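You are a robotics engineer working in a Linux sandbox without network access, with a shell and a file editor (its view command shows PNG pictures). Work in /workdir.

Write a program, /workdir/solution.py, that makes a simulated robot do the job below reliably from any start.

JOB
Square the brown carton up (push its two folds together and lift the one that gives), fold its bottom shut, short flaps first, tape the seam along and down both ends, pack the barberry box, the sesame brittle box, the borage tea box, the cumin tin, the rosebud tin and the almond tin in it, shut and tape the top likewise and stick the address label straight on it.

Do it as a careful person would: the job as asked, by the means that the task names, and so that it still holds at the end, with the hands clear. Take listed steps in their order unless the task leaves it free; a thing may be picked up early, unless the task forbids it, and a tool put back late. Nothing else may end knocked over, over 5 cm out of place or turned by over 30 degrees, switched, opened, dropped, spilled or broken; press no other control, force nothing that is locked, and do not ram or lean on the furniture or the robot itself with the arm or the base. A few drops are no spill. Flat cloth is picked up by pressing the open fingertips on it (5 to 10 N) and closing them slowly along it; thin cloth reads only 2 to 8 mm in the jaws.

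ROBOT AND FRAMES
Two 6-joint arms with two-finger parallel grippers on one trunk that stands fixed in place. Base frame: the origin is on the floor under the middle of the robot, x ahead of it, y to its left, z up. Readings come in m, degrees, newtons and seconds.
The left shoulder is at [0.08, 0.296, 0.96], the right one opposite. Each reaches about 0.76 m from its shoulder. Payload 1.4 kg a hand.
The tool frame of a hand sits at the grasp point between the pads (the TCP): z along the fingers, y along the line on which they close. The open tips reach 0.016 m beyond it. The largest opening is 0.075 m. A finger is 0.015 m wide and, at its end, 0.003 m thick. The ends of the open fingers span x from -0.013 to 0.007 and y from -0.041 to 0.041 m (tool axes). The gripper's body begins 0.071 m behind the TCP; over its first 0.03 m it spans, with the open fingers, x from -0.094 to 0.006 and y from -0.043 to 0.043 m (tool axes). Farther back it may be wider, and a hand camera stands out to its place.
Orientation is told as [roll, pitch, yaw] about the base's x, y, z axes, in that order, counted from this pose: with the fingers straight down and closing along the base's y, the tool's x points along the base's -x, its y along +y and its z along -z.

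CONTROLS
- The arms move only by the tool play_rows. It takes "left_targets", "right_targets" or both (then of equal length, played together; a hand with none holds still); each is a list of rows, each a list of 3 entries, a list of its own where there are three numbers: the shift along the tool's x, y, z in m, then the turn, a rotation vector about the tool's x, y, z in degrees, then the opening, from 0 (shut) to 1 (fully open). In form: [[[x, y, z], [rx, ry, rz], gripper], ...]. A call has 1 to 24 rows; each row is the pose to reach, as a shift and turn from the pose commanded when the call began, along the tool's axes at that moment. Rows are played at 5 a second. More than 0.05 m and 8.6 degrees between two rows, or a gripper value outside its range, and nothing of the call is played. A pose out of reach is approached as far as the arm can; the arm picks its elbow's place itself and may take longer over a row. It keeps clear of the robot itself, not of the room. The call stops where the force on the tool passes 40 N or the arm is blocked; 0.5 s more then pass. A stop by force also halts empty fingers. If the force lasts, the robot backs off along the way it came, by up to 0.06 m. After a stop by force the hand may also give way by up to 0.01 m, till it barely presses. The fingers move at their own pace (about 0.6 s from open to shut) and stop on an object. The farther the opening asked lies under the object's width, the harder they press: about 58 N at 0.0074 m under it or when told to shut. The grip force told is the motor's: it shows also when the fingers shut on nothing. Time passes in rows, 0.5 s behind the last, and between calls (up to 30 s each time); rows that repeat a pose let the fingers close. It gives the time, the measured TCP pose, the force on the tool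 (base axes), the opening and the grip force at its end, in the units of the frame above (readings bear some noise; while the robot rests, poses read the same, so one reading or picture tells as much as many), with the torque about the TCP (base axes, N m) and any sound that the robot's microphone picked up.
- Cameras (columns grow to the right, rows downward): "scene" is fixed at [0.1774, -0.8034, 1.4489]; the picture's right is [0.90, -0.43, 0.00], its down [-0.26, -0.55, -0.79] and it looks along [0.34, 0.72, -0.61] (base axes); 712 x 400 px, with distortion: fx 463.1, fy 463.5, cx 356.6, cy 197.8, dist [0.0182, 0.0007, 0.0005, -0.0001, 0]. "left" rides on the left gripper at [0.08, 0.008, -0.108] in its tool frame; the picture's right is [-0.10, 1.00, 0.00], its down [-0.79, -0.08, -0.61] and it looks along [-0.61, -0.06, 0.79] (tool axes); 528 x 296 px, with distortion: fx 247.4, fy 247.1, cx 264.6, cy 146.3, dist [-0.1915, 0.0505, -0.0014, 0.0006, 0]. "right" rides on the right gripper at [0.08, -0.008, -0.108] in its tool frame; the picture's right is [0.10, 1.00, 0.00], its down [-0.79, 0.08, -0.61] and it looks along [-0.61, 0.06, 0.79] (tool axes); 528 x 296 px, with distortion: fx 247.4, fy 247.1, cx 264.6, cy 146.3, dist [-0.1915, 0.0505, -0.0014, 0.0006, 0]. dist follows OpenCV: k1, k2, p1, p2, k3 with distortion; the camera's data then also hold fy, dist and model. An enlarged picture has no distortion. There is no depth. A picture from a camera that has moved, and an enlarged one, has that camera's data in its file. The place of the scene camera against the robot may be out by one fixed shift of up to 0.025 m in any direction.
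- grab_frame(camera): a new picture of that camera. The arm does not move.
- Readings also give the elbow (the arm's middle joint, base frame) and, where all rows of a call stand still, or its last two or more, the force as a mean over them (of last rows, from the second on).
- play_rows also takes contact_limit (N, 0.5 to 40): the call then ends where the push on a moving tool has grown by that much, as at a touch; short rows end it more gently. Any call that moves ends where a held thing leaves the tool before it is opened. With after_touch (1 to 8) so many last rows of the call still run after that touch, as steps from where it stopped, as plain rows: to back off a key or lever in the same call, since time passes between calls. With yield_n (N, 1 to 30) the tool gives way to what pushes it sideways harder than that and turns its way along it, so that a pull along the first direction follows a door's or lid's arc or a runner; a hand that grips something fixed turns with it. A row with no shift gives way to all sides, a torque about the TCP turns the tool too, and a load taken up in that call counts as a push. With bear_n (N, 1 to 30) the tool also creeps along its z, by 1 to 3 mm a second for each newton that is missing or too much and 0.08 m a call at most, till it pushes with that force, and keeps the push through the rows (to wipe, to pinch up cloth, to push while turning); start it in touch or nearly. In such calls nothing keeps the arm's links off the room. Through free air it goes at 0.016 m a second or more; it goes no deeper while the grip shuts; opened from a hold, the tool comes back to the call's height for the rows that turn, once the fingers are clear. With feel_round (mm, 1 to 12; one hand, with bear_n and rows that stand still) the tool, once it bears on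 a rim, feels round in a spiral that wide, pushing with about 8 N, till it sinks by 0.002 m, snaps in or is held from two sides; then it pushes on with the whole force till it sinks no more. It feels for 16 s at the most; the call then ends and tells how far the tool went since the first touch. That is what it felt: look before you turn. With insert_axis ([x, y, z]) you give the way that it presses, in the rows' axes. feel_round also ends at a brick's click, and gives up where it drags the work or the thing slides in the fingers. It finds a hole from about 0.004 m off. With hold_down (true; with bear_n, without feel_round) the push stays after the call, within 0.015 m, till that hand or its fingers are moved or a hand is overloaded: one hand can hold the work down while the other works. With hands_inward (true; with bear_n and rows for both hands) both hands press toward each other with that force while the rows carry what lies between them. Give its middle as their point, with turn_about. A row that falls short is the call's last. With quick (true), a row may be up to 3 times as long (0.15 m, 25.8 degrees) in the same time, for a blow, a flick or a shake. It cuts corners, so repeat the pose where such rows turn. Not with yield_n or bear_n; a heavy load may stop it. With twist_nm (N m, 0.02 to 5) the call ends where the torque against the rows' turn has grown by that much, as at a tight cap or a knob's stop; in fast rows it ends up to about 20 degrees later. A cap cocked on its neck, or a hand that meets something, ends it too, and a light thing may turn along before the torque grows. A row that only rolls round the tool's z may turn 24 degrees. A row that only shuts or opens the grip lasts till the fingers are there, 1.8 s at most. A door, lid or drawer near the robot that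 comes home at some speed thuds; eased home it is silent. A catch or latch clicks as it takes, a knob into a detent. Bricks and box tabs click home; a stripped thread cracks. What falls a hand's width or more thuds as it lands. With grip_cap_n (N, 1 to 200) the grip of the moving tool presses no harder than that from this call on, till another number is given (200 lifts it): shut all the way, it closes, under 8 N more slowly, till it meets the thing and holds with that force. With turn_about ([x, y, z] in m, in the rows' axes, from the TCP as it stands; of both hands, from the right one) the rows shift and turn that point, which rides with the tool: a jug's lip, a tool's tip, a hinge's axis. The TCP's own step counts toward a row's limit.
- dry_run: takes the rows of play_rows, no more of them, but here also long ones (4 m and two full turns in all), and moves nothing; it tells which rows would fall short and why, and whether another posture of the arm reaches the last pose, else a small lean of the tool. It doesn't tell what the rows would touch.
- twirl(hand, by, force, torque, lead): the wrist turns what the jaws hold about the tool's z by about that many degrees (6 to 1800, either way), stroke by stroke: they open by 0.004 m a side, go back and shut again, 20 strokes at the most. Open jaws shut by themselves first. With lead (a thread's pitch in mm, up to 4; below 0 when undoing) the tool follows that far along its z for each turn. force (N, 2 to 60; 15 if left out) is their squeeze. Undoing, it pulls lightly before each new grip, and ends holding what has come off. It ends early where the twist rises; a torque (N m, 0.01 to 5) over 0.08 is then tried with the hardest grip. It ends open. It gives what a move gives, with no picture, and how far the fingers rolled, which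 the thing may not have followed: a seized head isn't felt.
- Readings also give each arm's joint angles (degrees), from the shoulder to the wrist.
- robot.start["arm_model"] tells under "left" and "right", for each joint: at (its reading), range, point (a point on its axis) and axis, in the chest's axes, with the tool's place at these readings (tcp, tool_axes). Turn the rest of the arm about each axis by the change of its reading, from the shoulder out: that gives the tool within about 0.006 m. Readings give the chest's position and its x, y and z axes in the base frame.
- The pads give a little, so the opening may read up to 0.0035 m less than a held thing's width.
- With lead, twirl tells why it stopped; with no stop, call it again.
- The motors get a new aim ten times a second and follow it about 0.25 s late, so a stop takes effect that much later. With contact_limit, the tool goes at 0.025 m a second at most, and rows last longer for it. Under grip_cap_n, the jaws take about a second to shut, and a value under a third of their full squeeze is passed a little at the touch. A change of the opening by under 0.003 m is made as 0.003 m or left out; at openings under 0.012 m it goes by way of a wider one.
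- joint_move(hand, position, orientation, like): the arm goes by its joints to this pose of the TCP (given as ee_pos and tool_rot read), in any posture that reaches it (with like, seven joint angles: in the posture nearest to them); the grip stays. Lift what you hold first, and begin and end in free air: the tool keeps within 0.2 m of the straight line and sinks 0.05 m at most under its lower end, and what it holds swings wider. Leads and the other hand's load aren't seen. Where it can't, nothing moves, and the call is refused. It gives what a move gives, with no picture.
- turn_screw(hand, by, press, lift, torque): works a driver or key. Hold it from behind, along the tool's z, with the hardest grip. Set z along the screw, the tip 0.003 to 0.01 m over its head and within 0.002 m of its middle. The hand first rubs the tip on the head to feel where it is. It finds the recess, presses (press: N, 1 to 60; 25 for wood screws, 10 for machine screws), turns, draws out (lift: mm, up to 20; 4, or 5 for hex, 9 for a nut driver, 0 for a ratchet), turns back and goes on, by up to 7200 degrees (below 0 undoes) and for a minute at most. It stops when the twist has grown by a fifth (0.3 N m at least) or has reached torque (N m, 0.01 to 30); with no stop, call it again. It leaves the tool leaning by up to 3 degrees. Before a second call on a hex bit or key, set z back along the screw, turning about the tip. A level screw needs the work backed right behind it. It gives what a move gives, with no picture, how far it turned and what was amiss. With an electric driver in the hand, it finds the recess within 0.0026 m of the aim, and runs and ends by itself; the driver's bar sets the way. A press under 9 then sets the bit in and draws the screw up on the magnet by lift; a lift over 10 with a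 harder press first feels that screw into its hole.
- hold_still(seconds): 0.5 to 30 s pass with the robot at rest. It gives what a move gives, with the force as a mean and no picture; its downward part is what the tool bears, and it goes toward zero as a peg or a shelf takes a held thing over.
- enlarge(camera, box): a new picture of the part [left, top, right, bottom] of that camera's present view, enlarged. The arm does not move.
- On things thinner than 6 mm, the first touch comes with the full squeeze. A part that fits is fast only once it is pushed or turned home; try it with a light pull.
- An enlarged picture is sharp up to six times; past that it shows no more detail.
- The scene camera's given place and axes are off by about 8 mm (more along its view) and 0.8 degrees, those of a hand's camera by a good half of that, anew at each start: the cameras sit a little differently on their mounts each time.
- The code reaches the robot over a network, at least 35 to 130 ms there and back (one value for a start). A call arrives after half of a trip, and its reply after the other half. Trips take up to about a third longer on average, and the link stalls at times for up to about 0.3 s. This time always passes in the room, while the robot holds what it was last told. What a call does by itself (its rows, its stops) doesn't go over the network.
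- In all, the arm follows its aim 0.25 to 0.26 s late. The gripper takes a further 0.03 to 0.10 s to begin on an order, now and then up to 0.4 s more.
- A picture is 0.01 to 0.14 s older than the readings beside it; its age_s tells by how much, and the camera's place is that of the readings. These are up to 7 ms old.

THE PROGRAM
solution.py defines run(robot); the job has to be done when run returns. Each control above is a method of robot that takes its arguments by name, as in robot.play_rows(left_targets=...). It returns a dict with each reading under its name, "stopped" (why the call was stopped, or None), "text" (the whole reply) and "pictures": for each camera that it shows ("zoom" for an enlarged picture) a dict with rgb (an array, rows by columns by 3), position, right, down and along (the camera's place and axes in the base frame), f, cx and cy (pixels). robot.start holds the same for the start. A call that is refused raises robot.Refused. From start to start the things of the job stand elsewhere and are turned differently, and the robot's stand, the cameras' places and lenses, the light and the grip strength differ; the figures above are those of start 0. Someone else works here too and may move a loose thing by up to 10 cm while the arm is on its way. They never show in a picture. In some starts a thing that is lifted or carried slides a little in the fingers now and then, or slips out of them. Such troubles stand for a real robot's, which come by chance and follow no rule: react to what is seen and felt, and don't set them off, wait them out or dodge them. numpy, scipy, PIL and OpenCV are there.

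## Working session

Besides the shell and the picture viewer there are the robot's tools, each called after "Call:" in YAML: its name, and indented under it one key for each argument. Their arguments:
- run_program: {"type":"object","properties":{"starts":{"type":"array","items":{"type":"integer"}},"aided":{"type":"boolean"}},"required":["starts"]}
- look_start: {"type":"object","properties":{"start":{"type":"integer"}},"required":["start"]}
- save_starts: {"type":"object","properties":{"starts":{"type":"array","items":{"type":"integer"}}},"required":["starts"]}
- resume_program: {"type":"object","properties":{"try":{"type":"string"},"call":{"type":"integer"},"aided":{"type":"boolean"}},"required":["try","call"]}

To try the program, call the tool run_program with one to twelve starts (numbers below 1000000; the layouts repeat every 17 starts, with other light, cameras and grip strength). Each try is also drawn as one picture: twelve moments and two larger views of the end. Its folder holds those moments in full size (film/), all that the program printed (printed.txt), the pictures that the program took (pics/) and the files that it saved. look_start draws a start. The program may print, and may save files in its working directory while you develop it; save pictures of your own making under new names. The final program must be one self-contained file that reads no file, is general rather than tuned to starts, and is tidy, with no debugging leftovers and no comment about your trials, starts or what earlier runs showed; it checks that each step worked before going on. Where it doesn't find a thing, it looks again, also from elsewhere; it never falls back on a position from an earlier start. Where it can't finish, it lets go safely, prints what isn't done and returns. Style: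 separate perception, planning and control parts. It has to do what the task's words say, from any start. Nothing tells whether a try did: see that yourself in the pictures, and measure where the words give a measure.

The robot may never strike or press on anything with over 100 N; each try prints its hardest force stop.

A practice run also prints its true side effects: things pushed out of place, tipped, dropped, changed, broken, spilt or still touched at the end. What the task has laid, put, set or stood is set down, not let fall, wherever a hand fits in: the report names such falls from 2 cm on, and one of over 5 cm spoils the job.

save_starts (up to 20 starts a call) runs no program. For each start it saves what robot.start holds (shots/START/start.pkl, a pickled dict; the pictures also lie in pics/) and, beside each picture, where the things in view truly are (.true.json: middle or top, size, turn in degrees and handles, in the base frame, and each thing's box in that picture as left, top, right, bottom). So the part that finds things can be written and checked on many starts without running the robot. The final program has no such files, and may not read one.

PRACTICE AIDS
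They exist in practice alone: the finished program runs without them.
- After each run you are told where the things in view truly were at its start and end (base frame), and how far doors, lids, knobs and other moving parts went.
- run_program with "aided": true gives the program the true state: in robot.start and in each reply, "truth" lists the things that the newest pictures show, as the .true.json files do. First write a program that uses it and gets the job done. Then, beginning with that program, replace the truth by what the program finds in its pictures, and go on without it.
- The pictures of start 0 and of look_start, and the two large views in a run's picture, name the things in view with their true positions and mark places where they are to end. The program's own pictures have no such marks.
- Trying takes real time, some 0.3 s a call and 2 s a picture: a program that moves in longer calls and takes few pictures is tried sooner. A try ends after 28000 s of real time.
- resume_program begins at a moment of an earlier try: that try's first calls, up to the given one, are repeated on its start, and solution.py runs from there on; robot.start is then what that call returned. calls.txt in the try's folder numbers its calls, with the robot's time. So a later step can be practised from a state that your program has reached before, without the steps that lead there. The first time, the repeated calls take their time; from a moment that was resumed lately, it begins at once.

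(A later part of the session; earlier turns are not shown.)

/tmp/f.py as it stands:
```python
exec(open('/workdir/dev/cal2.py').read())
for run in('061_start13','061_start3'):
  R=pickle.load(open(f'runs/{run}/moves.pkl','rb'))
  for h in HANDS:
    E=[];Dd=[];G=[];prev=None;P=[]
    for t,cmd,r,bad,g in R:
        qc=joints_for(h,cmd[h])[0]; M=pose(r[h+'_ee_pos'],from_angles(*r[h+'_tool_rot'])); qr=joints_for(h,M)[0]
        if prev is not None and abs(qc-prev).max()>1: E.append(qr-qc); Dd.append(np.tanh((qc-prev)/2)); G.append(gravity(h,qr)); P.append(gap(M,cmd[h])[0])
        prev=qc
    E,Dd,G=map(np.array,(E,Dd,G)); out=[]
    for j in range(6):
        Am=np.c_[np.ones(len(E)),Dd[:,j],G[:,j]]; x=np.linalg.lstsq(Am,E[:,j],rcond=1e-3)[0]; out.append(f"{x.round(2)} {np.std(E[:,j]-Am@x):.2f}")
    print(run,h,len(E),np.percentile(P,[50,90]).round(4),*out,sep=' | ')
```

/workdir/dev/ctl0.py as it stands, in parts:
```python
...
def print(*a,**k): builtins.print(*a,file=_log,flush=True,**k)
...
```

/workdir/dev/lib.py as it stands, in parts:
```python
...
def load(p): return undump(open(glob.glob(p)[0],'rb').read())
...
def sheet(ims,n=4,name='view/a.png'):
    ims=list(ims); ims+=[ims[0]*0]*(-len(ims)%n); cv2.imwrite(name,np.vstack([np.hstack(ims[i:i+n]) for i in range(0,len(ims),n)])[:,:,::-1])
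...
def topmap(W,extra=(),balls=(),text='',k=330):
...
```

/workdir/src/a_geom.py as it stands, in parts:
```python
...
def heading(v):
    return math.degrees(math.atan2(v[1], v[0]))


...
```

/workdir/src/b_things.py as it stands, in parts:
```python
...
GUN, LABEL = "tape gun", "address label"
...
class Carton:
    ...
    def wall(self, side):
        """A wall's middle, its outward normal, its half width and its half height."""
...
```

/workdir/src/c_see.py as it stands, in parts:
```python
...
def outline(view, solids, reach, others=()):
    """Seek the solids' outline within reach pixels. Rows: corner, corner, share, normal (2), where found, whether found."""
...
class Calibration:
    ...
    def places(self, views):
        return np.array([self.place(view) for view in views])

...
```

```bash
cd /workdir; for f in g4 g5 t1 l1 l2 l3; do echo "## $f"; cat dev/$f.py; done
```

```text
## g4
def run(robot):
    A=Arms(robot); h='right'
    G=gunframe({'centre':[0.457,-0.279,0.769],'yaw':-1})
    N=gungrip(False,0,-0.215)
    A.move(right=[pose((0.36,-0.22,1.0),from_angles(0,-15,0)),shifted(G@N,Z*0.1)],joint=True,grips={h:1})
    A.move(right=G@N); A.fix(h,G@N); A.setgrip(h,0.0,grip_cap_n=200)
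    A.move(right=guncmd(shifted(G,Z*0.04),N))
    G2=pose((0.44,-0.21,0.77),turn(Z,70))
    A.move(right=guncmd(shifted(G2,Z*0.04),N)); A.move(right=guncmd(shifted(G2,-Z*0.002),N),step=0.015); A.move(right=G2@N); A.setgrip(h,1.0)
    A.move(right=shifted(G2@N,Z*0.1)); A.look('right'); print(A.truth.get('red tape gun'))
    G2=gunframe(A.truth['red tape gun']); F=gungrip(True,20)
    A.move(right=shifted(G2@F,Z*0.1),joint=True)
    A.move(right=G2@F); A.fix(h,G2@F); A.setgrip(h,0.0); print(A.last['right_grip_width']); A.look('right')
    A.move(right=guncmd(shifted(G2,Z*0.15),F))
    c,u,w,th=tube(A); H=heading(u)
    D=gundown(c-u*0.17-np.cross(u,Z)*0.1+Z*0.02,H,0)
    A.move(right=guncmd(D,F),joint=True); D=gundown(c-u*0.16-Z*0.045,H,0); A.move(right=guncmd(D,F)); gunstate(A,F,'ready',H); A.look('right'); print(A.truth.get('red tape gun'),c,H); A.zoom(D[:3,3]+Z*0.05,0.15)
## g5
def run(robot):
    A=Arms(robot); h='right'; F=gungrip(True,20)
    c=vec(0.440,-0.012,0.915); u=level(151); v=np.cross(u,Z); R=Roll(A,c-u*0.006-v*0.005-Z*0.0065,u,F); R.d=-Z*0.005
    R.go(0.12,-0.058,56,180,5,gain=0.3)
    for psi in(48,42,36,30,24,18):
        b=0.0256*cosd(psi)-0.012*sind(psi)
        R.go(0.108+max(0.012,b),-0.058,psi,180,5,gain=0.3)
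        if 'snap' in heard(A): break
    A.zoom(c+u*0.11,0.08)
    R.go(0.15,-0.058,psi); R.go(0.17,-0.03,psi); A.zoom(c+u*0.11,0.1)
    LM=A.meas('left'); A.move(left=shifted(LM,Z*0.05))
    A.move(right=guncmd(gundown(c+u*0.1-v*0.16+Z*0.06,151,10),F))
    A.move(left=pose((0.25,0.18,0.93),tool_axes(-u*0.5-Z,u)),joint=True); A.look('left')
## t1
def rollrows(p0,H0,p1,H1,r,pp0,pp1,xa=0.37):
    out=[]; apex=math.degrees(math.atan2(r[0],r[1])); pa=vec(xa,p1[1],0)
    for k in np.linspace(0,1,9):
        th=min((pp0-pp1)*k,apex); p=p0+(pa-p0)*k; p[2]=0.74+r[0]*sind(th)+r[1]*cosd(th)+0.014*(k>0)
        out.append((p,H0+(H1-H0)*min(1,k*1.5),pp0+(pp1-pp0)*k))
    top=p
    for k in(0.25,0.5,0.75,1): out.append((top+(vec(p1[0],p1[1],0.74+r[0])-top)*k,H1,pp1))
    return out
def quarter2(A,R,F=7):
    p,H,pp=R[0]
    A.move(**{h:walltip(h,p+Z*0.01,H,pp,35,0.03) for h in HANDS},grips={h:0 for h in HANDS},joint=True)
    A.look(); A.state('near'); A.move(**{h:walltip(h,p,H,pp,35,0.0) for h in HANDS},step=0.01); A.look(); A.state('touch')
    L=lambda h,p,H,pp,w=1.0: loaded(h,walltip(h,p,H,pp),-SG[h]*level(H)*F+Z*w)
    A.move(**{h:L(h,*R[0],0) for h in HANDS},step=0.008); A.look(); A.state('clamp',HANDS)
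    for k in range(1,len(R),2):
        A.move(**{h:[L(h,*r) for r in R[k:k+2]] for h in HANDS},step=0.012,ang=4); A.look(); t=A.truth
        print(k+1,t['brown carton']['centre'],t['brown carton']['yaw'],(t.get('brown carton left wall') or t.get('brown carton right wall'))['axis'],*[f"{h[0]} e{np.round((A.meas(h)[:3,3]-walltip(h,*R[k+1])[:3,3])*1000)}" for h in HANDS])
    p,H,pp=R[-1]
    A.move(**{h:L(h,p-Z*0.004,H,pp,0) for h in HANDS}); A.move(**{h:walltip(h,p,H,pp,35,0.03) for h in HANDS},step=0.01); A.look(); A.state('free')
def run(robot):
    A=Arms(robot)
    c,u,w,th=tube(A); R=rollrows(c+u*0.02,heading(u)-90,vec(.41,0,0),90,(0.13,0.12),55,-17)
    jump(A,'left',pose((0.3,0.25,0.98),from_angles(0,-30,0))); A.look(); A.state('jumped')
    A.move(**{h:walltip(h,R[0][0]+Z*0.09,R[0][1],55,35,0.06) for h in HANDS},grips={h:0 for h in HANDS},joint=True); A.look(); A.state('above')
    quarter2(A,R)
    quarter2(A,rollrows(vec(.396,0,0),90,vec(.41,0,0),90,(0.075,0.11),52,-20))
    A.move(**{h:shifted(A.cmd[h],Z*0.02+SG[h]*Y*0.08-X*0.05) for h in HANDS}); A.zoom(c,0.2)
    print({k:v for k,v in A.truth.items() if k in('brown carton','brown carton inside')})
## l1
def run(robot):
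    A=Arms(robot); A.look(); L=labelframe(A.truth['address label']); c=L[:3,3]
    cam=max((1,-1),key=lambda k:joints_for('right',L@labelgrip(0,20,k))[1]); G=L@labelgrip(0,20,cam); print(cam,joints_for('right',G))
    d=L[:3,0]
    def st(s):
        A.look(); t=A.truth['address label']; print(s,t['centre'],t['size'],t['yaw'],t['tilt'],t['foot_top_z'],A.meas('right')[:3,3],A.last['right_grip_width'],A.force('right'),heard(A))
    A.move(right=shifted(G,-d*0.05+Z*0.06),joint=True,grips={'right':0.45}); A.move(right=[shifted(G,-d*0.05),G],step=0.015); A.fix('right',G); A.zoom(c,0.07); A.look('right')
    A.setgrip('right',0.0); A.move(right=A.cmd['right']); st('shut'); A.zoom(c,0.07)
    for k in(0.01,0.03,0.06,0.1): A.move(right=shifted(G,-d*k*0.5+Z*k*0.7),step=0.008); st(k)
    A.zoom(c-d*0.05+Z*0.05,0.09); A.look('right')
## l2
def run(robot):
    A=Arms(robot); c,u,w,th=tube(A); c[2]=0.921; v=np.cross(u,Z)
    L=pose(c,turn(Z,18)); d=L[:3,0]
    def st(s):
        A.look(); t=A.truth['address label']; print(s,np.round(apply(inverse(L),t['centre'])*1000),round(wrap(t['yaw']+90-heading(d))),t['tilt'],t['foot_top_z'],np.round(apply(inverse(L),apply(A.meas('right'),(0,0,.016)))*1000),A.last['right_grip_width'],A.force('right'),heard(A))
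    P=lambda h,el=25,b=0: shifted(L@labelgrip(0,el,1),Z*(h+0.003)+d*(0.094-math.sqrt(0.094**2-min(h,0.055)**2)-b))
    jump(A,'left',pose((0.3,0.3,0.98),from_angles(0,-30,0)))
    A.move(right=shifted(A.cmd['right'],Z*0.14)); A.move(right=P(0.09),joint=True); st('above')
    for h in(0.06,0.045,0.03,0.015,0.0): A.move(right=P(h),step=0.008); st(h)
    A.zoom(c,0.1)
    A.move(right=P(0.003,30),grips={'right':0.12}); A.move(right=A.cmd['right']); st('open')
    for b in(0.01,0.02,0.035): A.move(right=P(0.003,30,b),step=0.005); st(b)
    A.move(right=P(0.03,30,0.09)); st('away'); A.zoom(c,0.1)
## l3
c=vec(0.4269,-0.0092,0.920); L=pose(c,turn(Z,18)); d=L[:3,0]; n=L[:3,1]
P=lambda h,el=25,b=0: shifted(L@labelgrip(0,el,1),Z*(h+0.003)-d*b)
def LP(x,y,hh=0): return tip(c+d*x+n*y+Z*hh,tool_axes(-Z*cosd(35)-n*sind(35),n))
def run(robot):
    A=Arms(robot)
    def st(s):
        A.look(); t=A.truth['address label']; print(s,np.round(apply(inverse(L),t['centre'])*1000),round(wrap(t['yaw']+90-heading(d))),t['tilt'],t['foot_top_z'],np.round(apply(inverse(L),apply(A.meas('right'),(0,0,.016)))*1000),A.last['right_grip_width'],A.force('right'),A.truth['brown carton']['centre'],heard(A))
    A.move(left=LP(0.03,0.008,0.05),joint=True,grips={'left':0.4}); A.move(left=LP(0.03,0.008)); A.move(left=loaded('left',LP(0.03,0.008),-Z*12)); st('pressed')
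    A.move(right=P(0.003,30),grips={'right':0.12}); A.move(right=A.cmd['right']); st('open')
    for b in(0.01,0.02,0.03,0.04,0.055,0.07): A.move(right=P(0.003,30,b),step=0.005); st(b)
    A.move(right=P(0.03,30,0.09)); st('away'); A.zoom(c,0.1)
    for x in(0,-0.025):
        A.move(left=[shifted(A.meas('left'),Z*0.02),LP(x,0.008,0.02),LP(x,0.008)],step=0.015); A.move(left=loaded('left',LP(x,0.008),-Z*10)); st(x)
    A.move(left=[shifted(A.meas('left'),Z*0.03+n*0.1)]); st('end'); A.zoom(c,0.1)
```

```bash
cd /workdir; cat > /tmp/a.py <<'E'
exec(open('dev/lib.py').read())
ims=[]
for n in range(17):
    W=load(f'dev/w{n}.pkl')[0].world
    ims.append(topmap(W,text=str(n),k=230))
    g=W.places[GUN]; l=W.places[LABEL]
    print(n,'front',round(W.outline[:,0].min(),3),'gun',g[:2,3].round(3),round(heading(g[:3,0])),'lab',l[:2,3].round(3),round(heading(l[:3,0])),'cart',W.carton.wall('front')[0][:2].round(3),round(heading(W.carton.u)))
sheet(ims,4)
E
python3 /tmp/a.py
```

```text
0 front 0.31 gun [ 0.648 -0.294] 6 lab [ 0.473 -0.465] -37 cart [0.442 0.062] 92
1 front 0.31 gun [ 0.659 -0.385] 3 lab [ 0.555 -0.496] 0 cart [0.5   0.018] 90
2 front 0.255 gun [ 0.596 -0.291] 8 lab [ 0.508 -0.478] 37 cart [0.466 0.068] 92
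3 front 0.255 gun [ 0.614 -0.412] -12 lab [ 0.451 -0.534] -35 cart [0.379 0.019] 102
4 front 0.17 gun [ 0.494 -0.303] -2 lab [ 0.456 -0.415] -7 cart [0.376 0.09 ] 96
5 front 0.26 gun [ 0.618 -0.364] 8 lab [ 0.509 -0.506] -26 cart [0.433 0.021] 116
6 front 0.31 gun [ 0.662 -0.329] 4 lab [ 0.559 -0.441] 0 cart [0.503 0.075] 90
7 front 0.235 gun [ 0.631 -0.329] 7 lab [ 0.406 -0.465] 7 cart [0.393 0.066] 95
8 front 0.315 gun [ 0.662 -0.285] 3 lab [ 0.558 -0.394] 0 cart [0.506 0.121] 90
9 front 0.315 gun [ 0.696 -0.333] 7 lab [ 0.508 -0.517] 29 cart [0.447 0.003] 105
10 front 0.215 gun [ 0.57  -0.289] -19 lab [ 0.575 -0.395] -13 cart [0.423 0.108] 57
11 front 0.21 gun [ 0.581 -0.22 ] -5 lab [ 0.394 -0.356] 0 cart [0.454 0.188] 96
12 front 0.31 gun [ 0.659 -0.286] 3 lab [ 0.554 -0.396] 0 cart [0.504 0.12 ] 90
13 front 0.225 gun [ 0.608 -0.332] 0 lab [ 0.565 -0.452] 9 cart [0.406 0.083] 89
14 front 0.22 gun [ 0.565 -0.438] 2 lab [ 0.46  -0.547] -1 cart [ 0.411 -0.03 ] 89
15 front 0.21 gun [ 0.596 -0.335] -6 lab [ 0.478 -0.477] 27 cart [0.463 0.058] 90
16 front 0.31 gun [ 0.704 -0.378] 16 lab [ 0.45  -0.554] 5 cart [ 0.473 -0.032] 106
```

View /workdir/view/a.png

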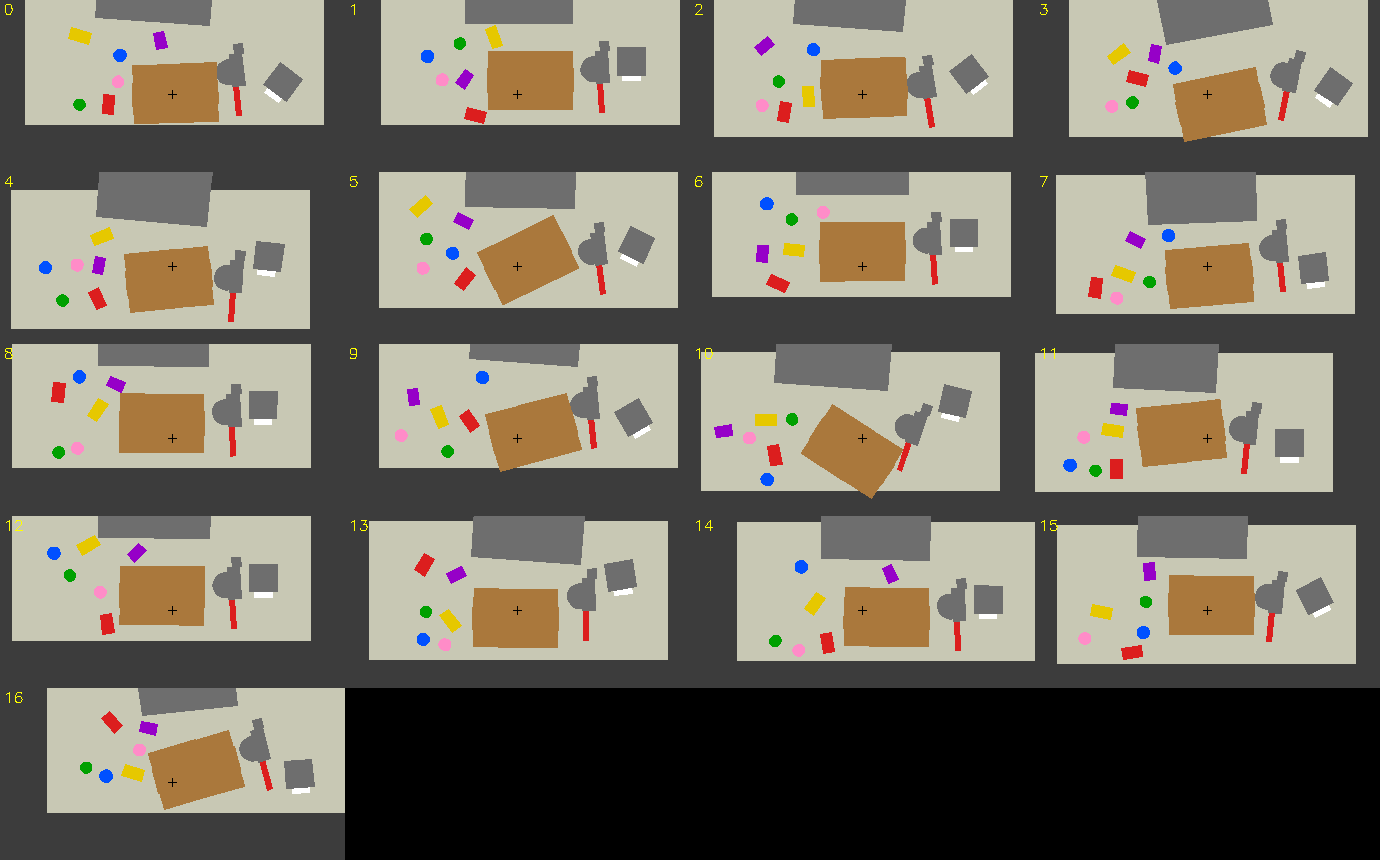

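View /workdir/start0/pics/000_scene.png

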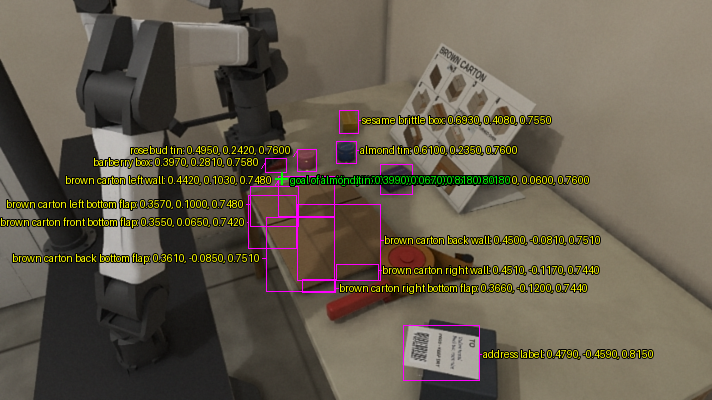

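```bash
cd /workdir; ls runs | tr '\n' ' ' | cut -c1-1500; echo; for r in 011 012 018; do echo "## $r"; f=$(ls runs/${r}*/solution.py runs/${r}*/*.py 2>/dev/null | head -1); awk '/^def run\(robot\)/{p=1} p' $f | cut -c1-260; done; cat runs/011*/log.txt runs/011*/*/log.txt 2>/dev/null | cut -c1-200 | tail -32
```

```text
002_start13 003_start12 004_start13 005_start13 006_start13 007_start13 008_start13 009_start13 010_start13 011_start13 012_start13 013_start13 014_start13 015_start13 016_start13 017_start13 018_start13 019_start13 020_start13 021_start13 022_start13 023_start13 024_start13 025_start13 026_start13 027_start13 028_start13 029_start13 030_start13 031_start13 032_start13 033_start13 034_start13 035_start13 036_start13 037_start13 038_start13 039_start13 040_start13 041_start13 042_start13 043_start13 044_start13 045_start13 046_start13 047_start13 048_start13 049_start13 050_start13 051_start13 052_start13 053_start13 054_start13 055_start13 056_start13 057_start13 058_start13 059_start13 060_start13 061_start13 061_start3 062_start13 063_start10 063_start11 063_start2 063_start31 063_start5 063_start9 064_start0 064_start1 064_start12 064_start15 064_start16 064_start3 064_start4 064_start6 064_start7 064_start8 

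## 011
def run(robot):
    A=Arms(robot); C=vec(0.398,0.084,0.74); v=X; u=Y
    P=lambda a,b,z: C+u*a+v*b+Z*z
    RL=tool_axes(-Z*cosd(38)-u*sind(38),-v); RR=tool_axes(-Z*cosd(30)+u*sind(30),-v)
    zl,zr=-0.001,0.002
    for hl,hr in((0.004,0.007),):
        TL,TR=tip(P(0.118,0,zl+hl),RL),tip(P(-0.270,0,zr+hr),RR)
        A.move(left=TL,right=TR,step=0.005); A.fix('left',TL); A.fix('right',TR)
        A.move(left=shifted(A.cmd['left'],-u*0.014),right=shifted(A.cmd['right'],u*0.018),step=0.003)
        ML,MR=A.meas('left'),A.meas('right'); A.state(f'{hl} {hr}',HANDS)
        A.move(left=loaded('left',ML,-u*6),right=loaded('right',MR,u*6),step=0.005)
        MR=shifted(MR,Z*0.018)
        for F in (6,10,14,18,22,26,30,33):
            A.move(left=loaded('left',ML,-u*F-Z*0.06*F),right=loaded('right',MR,u*F+Z*0.06*F),step=0.005)
            A.state(F,HANDS)
            if F==10: zoomat(A,'right',A.meas('right')[:3,3]+A.meas('right')[:3,2]*0.016,50); zoomat(A,'left',A.meas('left')[:3,3]+A.meas('left')[:3,2]*0.016,50); A.look('scene')
            if A.truth['brown carton right wall']['now']>6: break
        for a,F in((12,15),(20,10),(30,6),(45,4)):
            M=shifted(MR,Z*(0.15*sind(a)-0.005-0.018)+u*0.15*(1-cosd(a)))
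            A.move(left=loaded('left',ML,-u*F-Z*0.06*F),right=loaded('right',M,u*F+Z*0.06*F),step=0.005)
            A.state(a,HANDS)
        A.zoom(P(-0.07,0,0.06))
## 012
def run(robot):
    A=Arms(robot); C=vec(0.397,0.088,0.74); v=X; u=Y
    P=lambda a,b,z: C+u*a+v*b+Z*z
    RR=tool_axes(-Z*cosd(30)+u*sind(30),-v)
    ML=A.meas('left'); M0=A.meas('right'); a0=42
    arc=lambda a: P(-0.11-0.15*cosd(a),0,0.15*sind(a))
    for aa in((48,54,60),(66,72,78),(84,90),(95,100),(103,106)):
        W=[]
        for a in aa:
            M=shifted(M0,arc(a)-arc(a0)); d=unit(P(0.11,0,0)-arc(a)); W.append(loaded('right',M,d*4))
        A.move(left=loaded('left',ML,-u*3-Z),right=W,step=0.008)
        A.state(a,HANDS)
    A.zoom(P(0,0,0.08))
    A.move(left=ML,right=shifted(M,-u*0.03+Z*0.03),step=0.008); A.state('released')
    A.move(left=shifted(ML,Z*0.2+u*0.05),right=shifted(M,-u*0.12+Z*0.03)); A.state('released')
    A.zoom(P(0,0,0.08))
    A.last=robot.hold_still(seconds=10); A.note(A.last); A.state('10s')
    for n,t in A.truth.items():
        if 'now' in t: print(n,t['centre'],t['pivot'],t.get('handles'))
## 018
def run(robot):
    A=Arms(robot); A.look('scene'); A.state('start',HANDS)
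    c0=np.array(A.truth['brown carton']['centre']); u=level(A.truth['brown carton']['yaw']+180); v=np.cross(u,Z); c0[2]=0.742
    th=A.truth['brown carton right wall']['now']; edge=c0-u*0.15*cosd(th)+Z*(0.15*sind(th)+0.004)-v*0.125
    G=lambda e:flapgrip('right',u,e,30)
    R=G(28); g=edge+v*0.035-Z*0.012
    A.move(right=pose(g-v*0.04+Z*0.08,R),joint=True,grips={'right':1.0})
    A.move(right=[pose(g-v*0.04+Z*0.012,R),pose(g-v*0.01,R),pose(g,R)],step=0.02); A.state('in',['right'])
    A.zoom(c0+Z*0.07,0.25)
    A.move(right=[pose(g,R)]*2+[pose(g+Z*0.02,R)]*3,grips={'right':0.0},grip_cap_n=25); A.setgrip('right',0); A.state('grip',['right']); print(A.last['right_grip_width'],A.last['right_grip_force'])
    hinge=lambda p,e:pose(p,G(e))
    for p,e in((g+Z*0.08,60),(g+Z*0.13,85),(g+Z*0.135+v*0.05,92),(g+Z*0.135+v*0.1,92),(g+Z*0.12+v*0.14,90)):
        A.move(right=hinge(p,e),step=0.015,ang=5); A.state(e,['right'])
        if e in(85,90): A.zoom(c0+Z*0.12,0.25)
[13.5] 0.004 0.007 ([0.398, 0.085, 0.742], -91.0, 0) rw=2 l[0.398  0.2035 0.7544] F[0.8 1.  0. ] r[ 0.3966 -0.1828  0.763 ] F[-0.8 -1.7  0.4]
[16.4] 6 ([0.396, 0.085, 0.746], -91.0, 2) rw=2 l[0.3974 0.2021 0.755 ] F[ 0.3  5.6 -0.9] r[ 0.3905 -0.1824  0.7791] F[-0.3 -5.  -1.1]
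[17.8] 10 ([0.395, 0.085, 0.747], -91.0, 3) rw=2 l[0.3966 0.2011 0.7552] F[-0.9  8.9 -1.3] r[ 0.3907 -0.1812  0.7813] F[ 2.2 -8.7 -1.3]
[19.7] 14 ([0.395, 0.084, 0.742], -91.0, 0) rw=9 l[0.3969 0.1996 0.7552] F[-0.2 12.4 -1. ] r[ 0.3899 -0.18    0.7833] F[  2.3 -12.9  -0.7]
[20.9] 12 ([0.396, 0.084, 0.742], -91.0, 0) rw=12 l[0.3969 0.1995 0.7551] F[ 0.6 13.7  1.6] r[ 0.3897 -0.1784  0.7896] F[ -4.6 -15.3   0.2]
[22.6] 20 ([0.397, 0.084, 0.744], -91.0, 1) rw=16 l[0.3977 0.201  0.7549] F[ 4.3  8.6 -2.8] r[ 0.3922 -0.1755  0.8078] F[ 0.4 -8.2 -2.2]
[24.0] 30 ([0.397, 0.085, 0.748], -91.0, 3) rw=20 l[0.3982 0.203  0.7546] F[ 0.4  5.3 -0.2] r[ 0.3921 -0.1698  0.8285] F[-0.5 -6.3 -0.8]
[26.0] 45 ([0.397, 0.088, 0.744], -91.0, 1) rw=40 l[0.3984 0.2063 0.7541] F[ 1.4  3.5 -2.1] r[ 0.3927 -0.1445  0.8584] F[ 3.7 -3.2 -0.2]
```

```bash
cd /workdir; for r in 043 044 045; do echo "## $r"; f=$(ls runs/${r}*/*.py 2>/dev/null | head -1); awk '/^def run\(robot\)/{p=1} p' $f | cut -c1-240; cat runs/${r}*/log.txt runs/${r}*/*/log.txt 2>/dev/null | cut -c1-120 | tail -34; done
```

```text
## 043
def run(robot):
    A=Arms(robot); h='right'; F=gungrip(True,20)
    c,u,w,th=tube(A); v=np.cross(u,Z); R=Roll(A,c+u*0.0055-v*0.019-Z*0.0065,u,F)
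    L=A.cmd['left']; LM=A.meas('left')
    left=lambda f: L@inverse(LM)@loaded('left',LM,-u*(f@u)*0.7)
    R.go(-0.135,-0.045,0); R.go(-0.135,-0.045,0)
    R.go(-0.122,-0.045,0,0,5,left=left(u*5))
    follow(R,0.045,lambda s:0,lambda a:np.interp(a,[0,45,90],[5,4.5,9]),3.0,left)
    A.zoom(c-u*0.1,0.07)
    follow(R,0.12,lambda s:0,lambda a:10,2.0)
    A.zoom(c-u*0.06,0.07)
CMD0={'left':np.array([[-0.8334617512965218, 0.5179663242879252, 0.19248998942643397, 0.2888839862055276], [0.5195086831584005, 0.8532021925597026, -0.04644078740008422, 0.10718898430797902], [-0.18828764497108624, 0.06129360093003753, -0.9
GRIP0= {'left': 0.6, 'right': 0.0}
_run=run
def run(robot):
    try: _run(robot)
    except Stop: print('STOP')
[230.2] -135,-45 aNone -> [-131.6   -3.   -51.8] psi-1 F-4.7,3.3,-2.8 d-2,4 
[231.0] -135,-45 aNone -> [-133.2   -1.8  -47. ] psi-0 F0.0,-1.8,-5.5 d-3,5 
[234.2] -122,-45 a0 -> [-120.9   -4.2  -46.7] psi-1 F-7.1,0.6,-3.3 d0,6 
s-30 a0 Ft3.0 [-122.    2.  -32.] psi-0 F2,-7 heard: rip
s-16 a0 Ft2.8 [-122.    2.  -18.] psi-0 F-4,-6 
s0 a0 Ft2.7 [-122.    2.   -2.] psi0 F-3,-6 heard: rip
s10 a8 Ft2.4 [-120.   -0.    8.] psi0 F-11,-1 
s9 a37 Ft1.7 [-120.   -2.    7.] psi0 F-4,-5 
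s13 a35 Ft2.5 [-119.   -1.   11.] psi0 F-3,-3 heard: rip
s17 a45 Ft2.7 [-115.    0.   14.] psi-0 F-6,-1 
s19 a60 Ft2.7 [-114.   -2.   14.] psi0 F-8,2 
s21 a64 Ft3.3 [-112.   -2.   15.] psi-0 F-3,-0 
s22 a71 Ft3.7 [-111.   -3.   15.] psi-0 F-8,4 
s23 a72 Ft4.5 [-110.   -2.   15.] psi-0 F-6,1 
s23 a75 Ft5.1 [-109.   -3.   15.] psi-0 F-2,0 
s25 a78 Ft5.7 [-109.   -2.   16.] psi-0 F-13,7 
s26 a81 Ft6.4 [-107.   -3.   15.] psi-0 F-5,3 
s26 a86 Ft6.9 [-107.   -3.   14.] psi-0 F-7,5 
s27 a87 Ft7.7 [-106.   -3.   14.] psi-0 F-9,7 
s31 a88 Ft8.4 [-103.   -1.   15.] psi-1 F-6,7 
s139 a90 Ft8.5 [ 5. -0. 22.] psi-14 F4,3 heard: rip
## 044
def run(robot):
    A=Arms(robot); h='right'; F=gungrip(True,20)
    c,u,w,th=tube(A); v=np.cross(u,Z); R=Roll(A,c+u*0.0055-v*0.019-Z*0.0065,u,F)
    R.go(0.0,0.018,0,90,10,0)
    LM=A.meas('left'); A.move(left=[LM,shifted(LM,Z*0.05)],step=0.01); A.look(); A.state('left off')
    T=anchor(c,u,0,0.055,45,-50,0)
    A.move(left=[shifted(LM,Z*0.06+v*0.08),shifted(T,Z*0.04+v*0.02),T],grips={'left':0}); A.move(left=loaded('left',T,-Z*14)); A.look(); A.state('anchored',['left'])
    for du,psi in((0.02,10),(0.04,20),(0.06,32),(0.075,44),(0.09,55),(0.1,56)): R.go(du,0.018,psi,90,8,0)
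    A.zoom(c+u*0.08,0.1)
    R.go(0.104,0.018,56,90,2,0)
    R.go(0.115,0.02,56); R.go(0.124,0.012,56); R.go(0.124,-0.005,56)
    left=loaded('left',T,-Z*14+u*3)
    R.go(0.122,-0.008,56,180,5,left=left)
    for z in(-0.02,-0.035,-0.047): R.go(0.122,z,56,180,5)
    A.zoom(c+u*0.1,0.1); A.state()
    for psi in(45,35,25,15): R.go(0.122,-0.047,psi,180,5)
    A.zoom(c+u*0.1,0.1); A.state()
CMD0={'left':np.array([[-0.8107366604132944, 0.49562402335757955, 0.31154918541498544, 0.3217033884775329], [0.4802415562979529, 0.867418917158422, -0.13020165037444964, 0.08327997144299262], [-0.33477472286063736, 0.044059614462171354, -0.
GRIP0= {'left': 0.6, 'right': 0.0}
_run=run
def run(robot):
    try: _run(robot)
    except Stop: print('STOP')
[253.2] 0,18 a90 -> [27.  -4.4 17.8] psi-5 F0.9,0.8,8.6 d-16,-0 heard: rip
[256.4] left off ([0.404, -0.07, 0.866], -29.0, 90) bb=90 bt=-7 fb=90 lb=90 lt=-1 rb=90
[260.6] anchored ([0.402, -0.074, 0.866], -29.0, 90) bb=90 bt=-7 fb=90 lb=90 lt=-1 rb=90 l[0.4547 0.0651 0.9258] F[ 1.6 
[263.1] 20,18 a90 -> [11.2  3.3 16. ] psi9 F1.4,-1.4,3.6 d-11,-0 heard: rip
[266.3] 40,18 a90 -> [23.8  0.9 14.2] psi21 F-1.9,2.7,5.1 d-1,-0 heard: rip
[269.7] 60,18 a90 -> [53.9 -2.2 14.3] psi33 F-0.3,3.0,5.7 d2,0 heard: rip, rip
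[272.7] 75,18 a90 -> [73.1 -3.4 14.9] psi45 F-1.0,1.0,6.0 d4,0 heard: rip
[275.3] 90,18 a90 -> [87.6 -2.9 15.5] psi56 F-1.2,-0.1,4.7 d5,0 heard: rip
[276.6] 100,18 a90 -> [96.4 -3.5 15.5] psi58 F-2.0,-0.9,4.9 d7,0 
[279.0] 104,18 a90 -> [109.    0.9   8.7] psi56 F0.6,0.0,-3.0 d4,0 
[280.2] 115,20 aNone -> [120.    6.1  14.6] psi56 F-2.8,-4.7,-4.7 d1,3 
[281.2] 124,12 aNone -> [125.7   4.1  15.1] psi56 F-0.5,0.1,-3.5 d0,1 
[282.6] 124,-5 aNone -> [125.5   1.9  -4.1] psi56 F-0.2,2.4,-2.0 d-1,1 
[284.6] 122,-8 a180 -> [109.   -7.6  -0.8] psi58 F6.7,3.9,-2.8 d-0,-3 
[286.1] 122,-20 a180 -> [108.3  -0.3  -0.9] psi59 F6.0,-2.2,2.3 d0,-15 
[287.9] 122,-35 a180 -> [108.1  11.3  -2.3] psi61 F7.3,-1.2,6.3 d0,-35 heard: rip
[289.9] 122,-47 a180 -> [109.5  20.5  -4.9] psi64 F10.9,-0.1,11.2 d0,-60 
[289.9]  ([0.401, -0.076, 0.866], -29.0, 90) bb=90 bt=-7 fb=90 lb=90 lt=-1 rb=90
[292.0] 122,-47 a180 -> [108.   38.8  -0.8] psi54 F10.4,-0.0,12.7 d0,-88 
[294.2] 122,-47 a180 -> [104.   49.6   8.7] psi44 F8.5,0.1,14.4 d0,-121 
[297.2]  r [0.266  0.0288 1.0871] err[-10.9  40.2 132. ] 28.6d F[-0.2  0.5 -0.8] w0.0218 stopped in row 9 (right hand): 
[297.2] 122,-47 a180 -> [106.1  64.8  27.4] psi35 F0.4,0.3,-0.8 d0,-166 heard: rip
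[303.1]  r [ 0.2665 -0.0017  1.0691] err[-16.8  24.   87. ] 19.1d F[ 0.   0.7 -1.8] w0.0218 stopped in row 24 (right han
[303.1] 122,-47 a180 -> [115.9  46.5   6.9] psi26 F0.3,0.6,-1.8 d0,-198 
[303.1]  ([0.406, -0.079, 0.866], -28.0, 90) bb=90 bt=-7 fb=90 lb=90 lt=-1 rb=90
## 045
def run(robot):
    A=Arms(robot); h='right'; F=gungrip(True,20)
    c=vec(0.440,-0.012,0.915); u=level(151); v=np.cross(u,Z); R=Roll(A,c-u*0.006-v*0.005-Z*0.0065,u,F); T=anchor(c,u,0,0.055,45,-50,0)
    R.go(0.108,0.018,56,90,1,0)
    R.go(0.12,0.016,56); R.go(0.126,0.0,56); R.go(0.126,-0.012,56); A.zoom(c+u*0.11,0.06)
    R.go(0.12,-0.014,56); R.go(0.12,-0.014,56,180,2); R.go(0.12,-0.016,56,180,5,left=loaded('left',T,-Z*14+u*3)); A.zoom(c+u*0.11,0.06)
    for z in(-0.028,-0.04,-0.05): R.go(0.12,z,56,180,5,gain=0.4)
    A.zoom(c+u*0.11,0.06); A.state()
CMD0={'left':np.array([[-0.9538212488640857, 0.2972149213665193, 0.04345475500391072, 0.4422852150513645], [0.22644738696445949, 0.8065533777077478, -0.5460707187216611, 0.07623187949197437], [-0.19734894515128404, -0.5110136391773873, -0.8
GRIP0= {'left': 0, 'right': 0.0}
_run=run
def run(robot):
    try: _run(robot)
    except Stop: print('STOP')
[279.4] 108,18 a90 -> [105.3  -4.8  16.5] psi57 F0.4,-1.6,-1.6 d2,0 
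[280.6] 120,16 aNone -> [120.7   2.7  13.5] psi56 F-3.9,-5.8,-5.3 d1,2 
[282.0] 126,0 aNone -> [127.6   2.1   2.2] psi56 F-0.2,-0.5,-3.2 d0,0 
[283.2] 126,-12 aNone -> [126.5   1.2 -11.8] psi56 F-0.9,-0.1,-2.8 d-0,0 
[284.5] 120,-14 aNone -> [123.8   1.7 -16.8] psi56 F2.4,2.1,-3.5 d-2,2 
[285.7] 120,-14 a180 -> [122.6   0.9 -15.8] psi56 F2.1,2.0,-4.0 d0,3 
[287.1] 120,-16 a180 -> [120.9   0.  -15. ] psi56 F6.7,2.4,-3.7 d-0,2 heard: rip
[288.4] 120,-28 a180 -> [120.9   1.6 -19.2] psi56 F5.2,-0.3,-1.5 d0,-1 
[289.8] 120,-40 a180 -> [121.4   2.3 -34.3] psi56 F5.8,0.3,-2.2 d0,-4 heard: rip
[291.0] 120,-50 a180 -> [121.6   2.5 -46.2] psi56 F5.8,0.9,-1.2 d0,-5 
[291.0]  ([0.401, -0.076, 0.866], -29.0, 90) bb=90 fb=90 lb=90 rb=90
```

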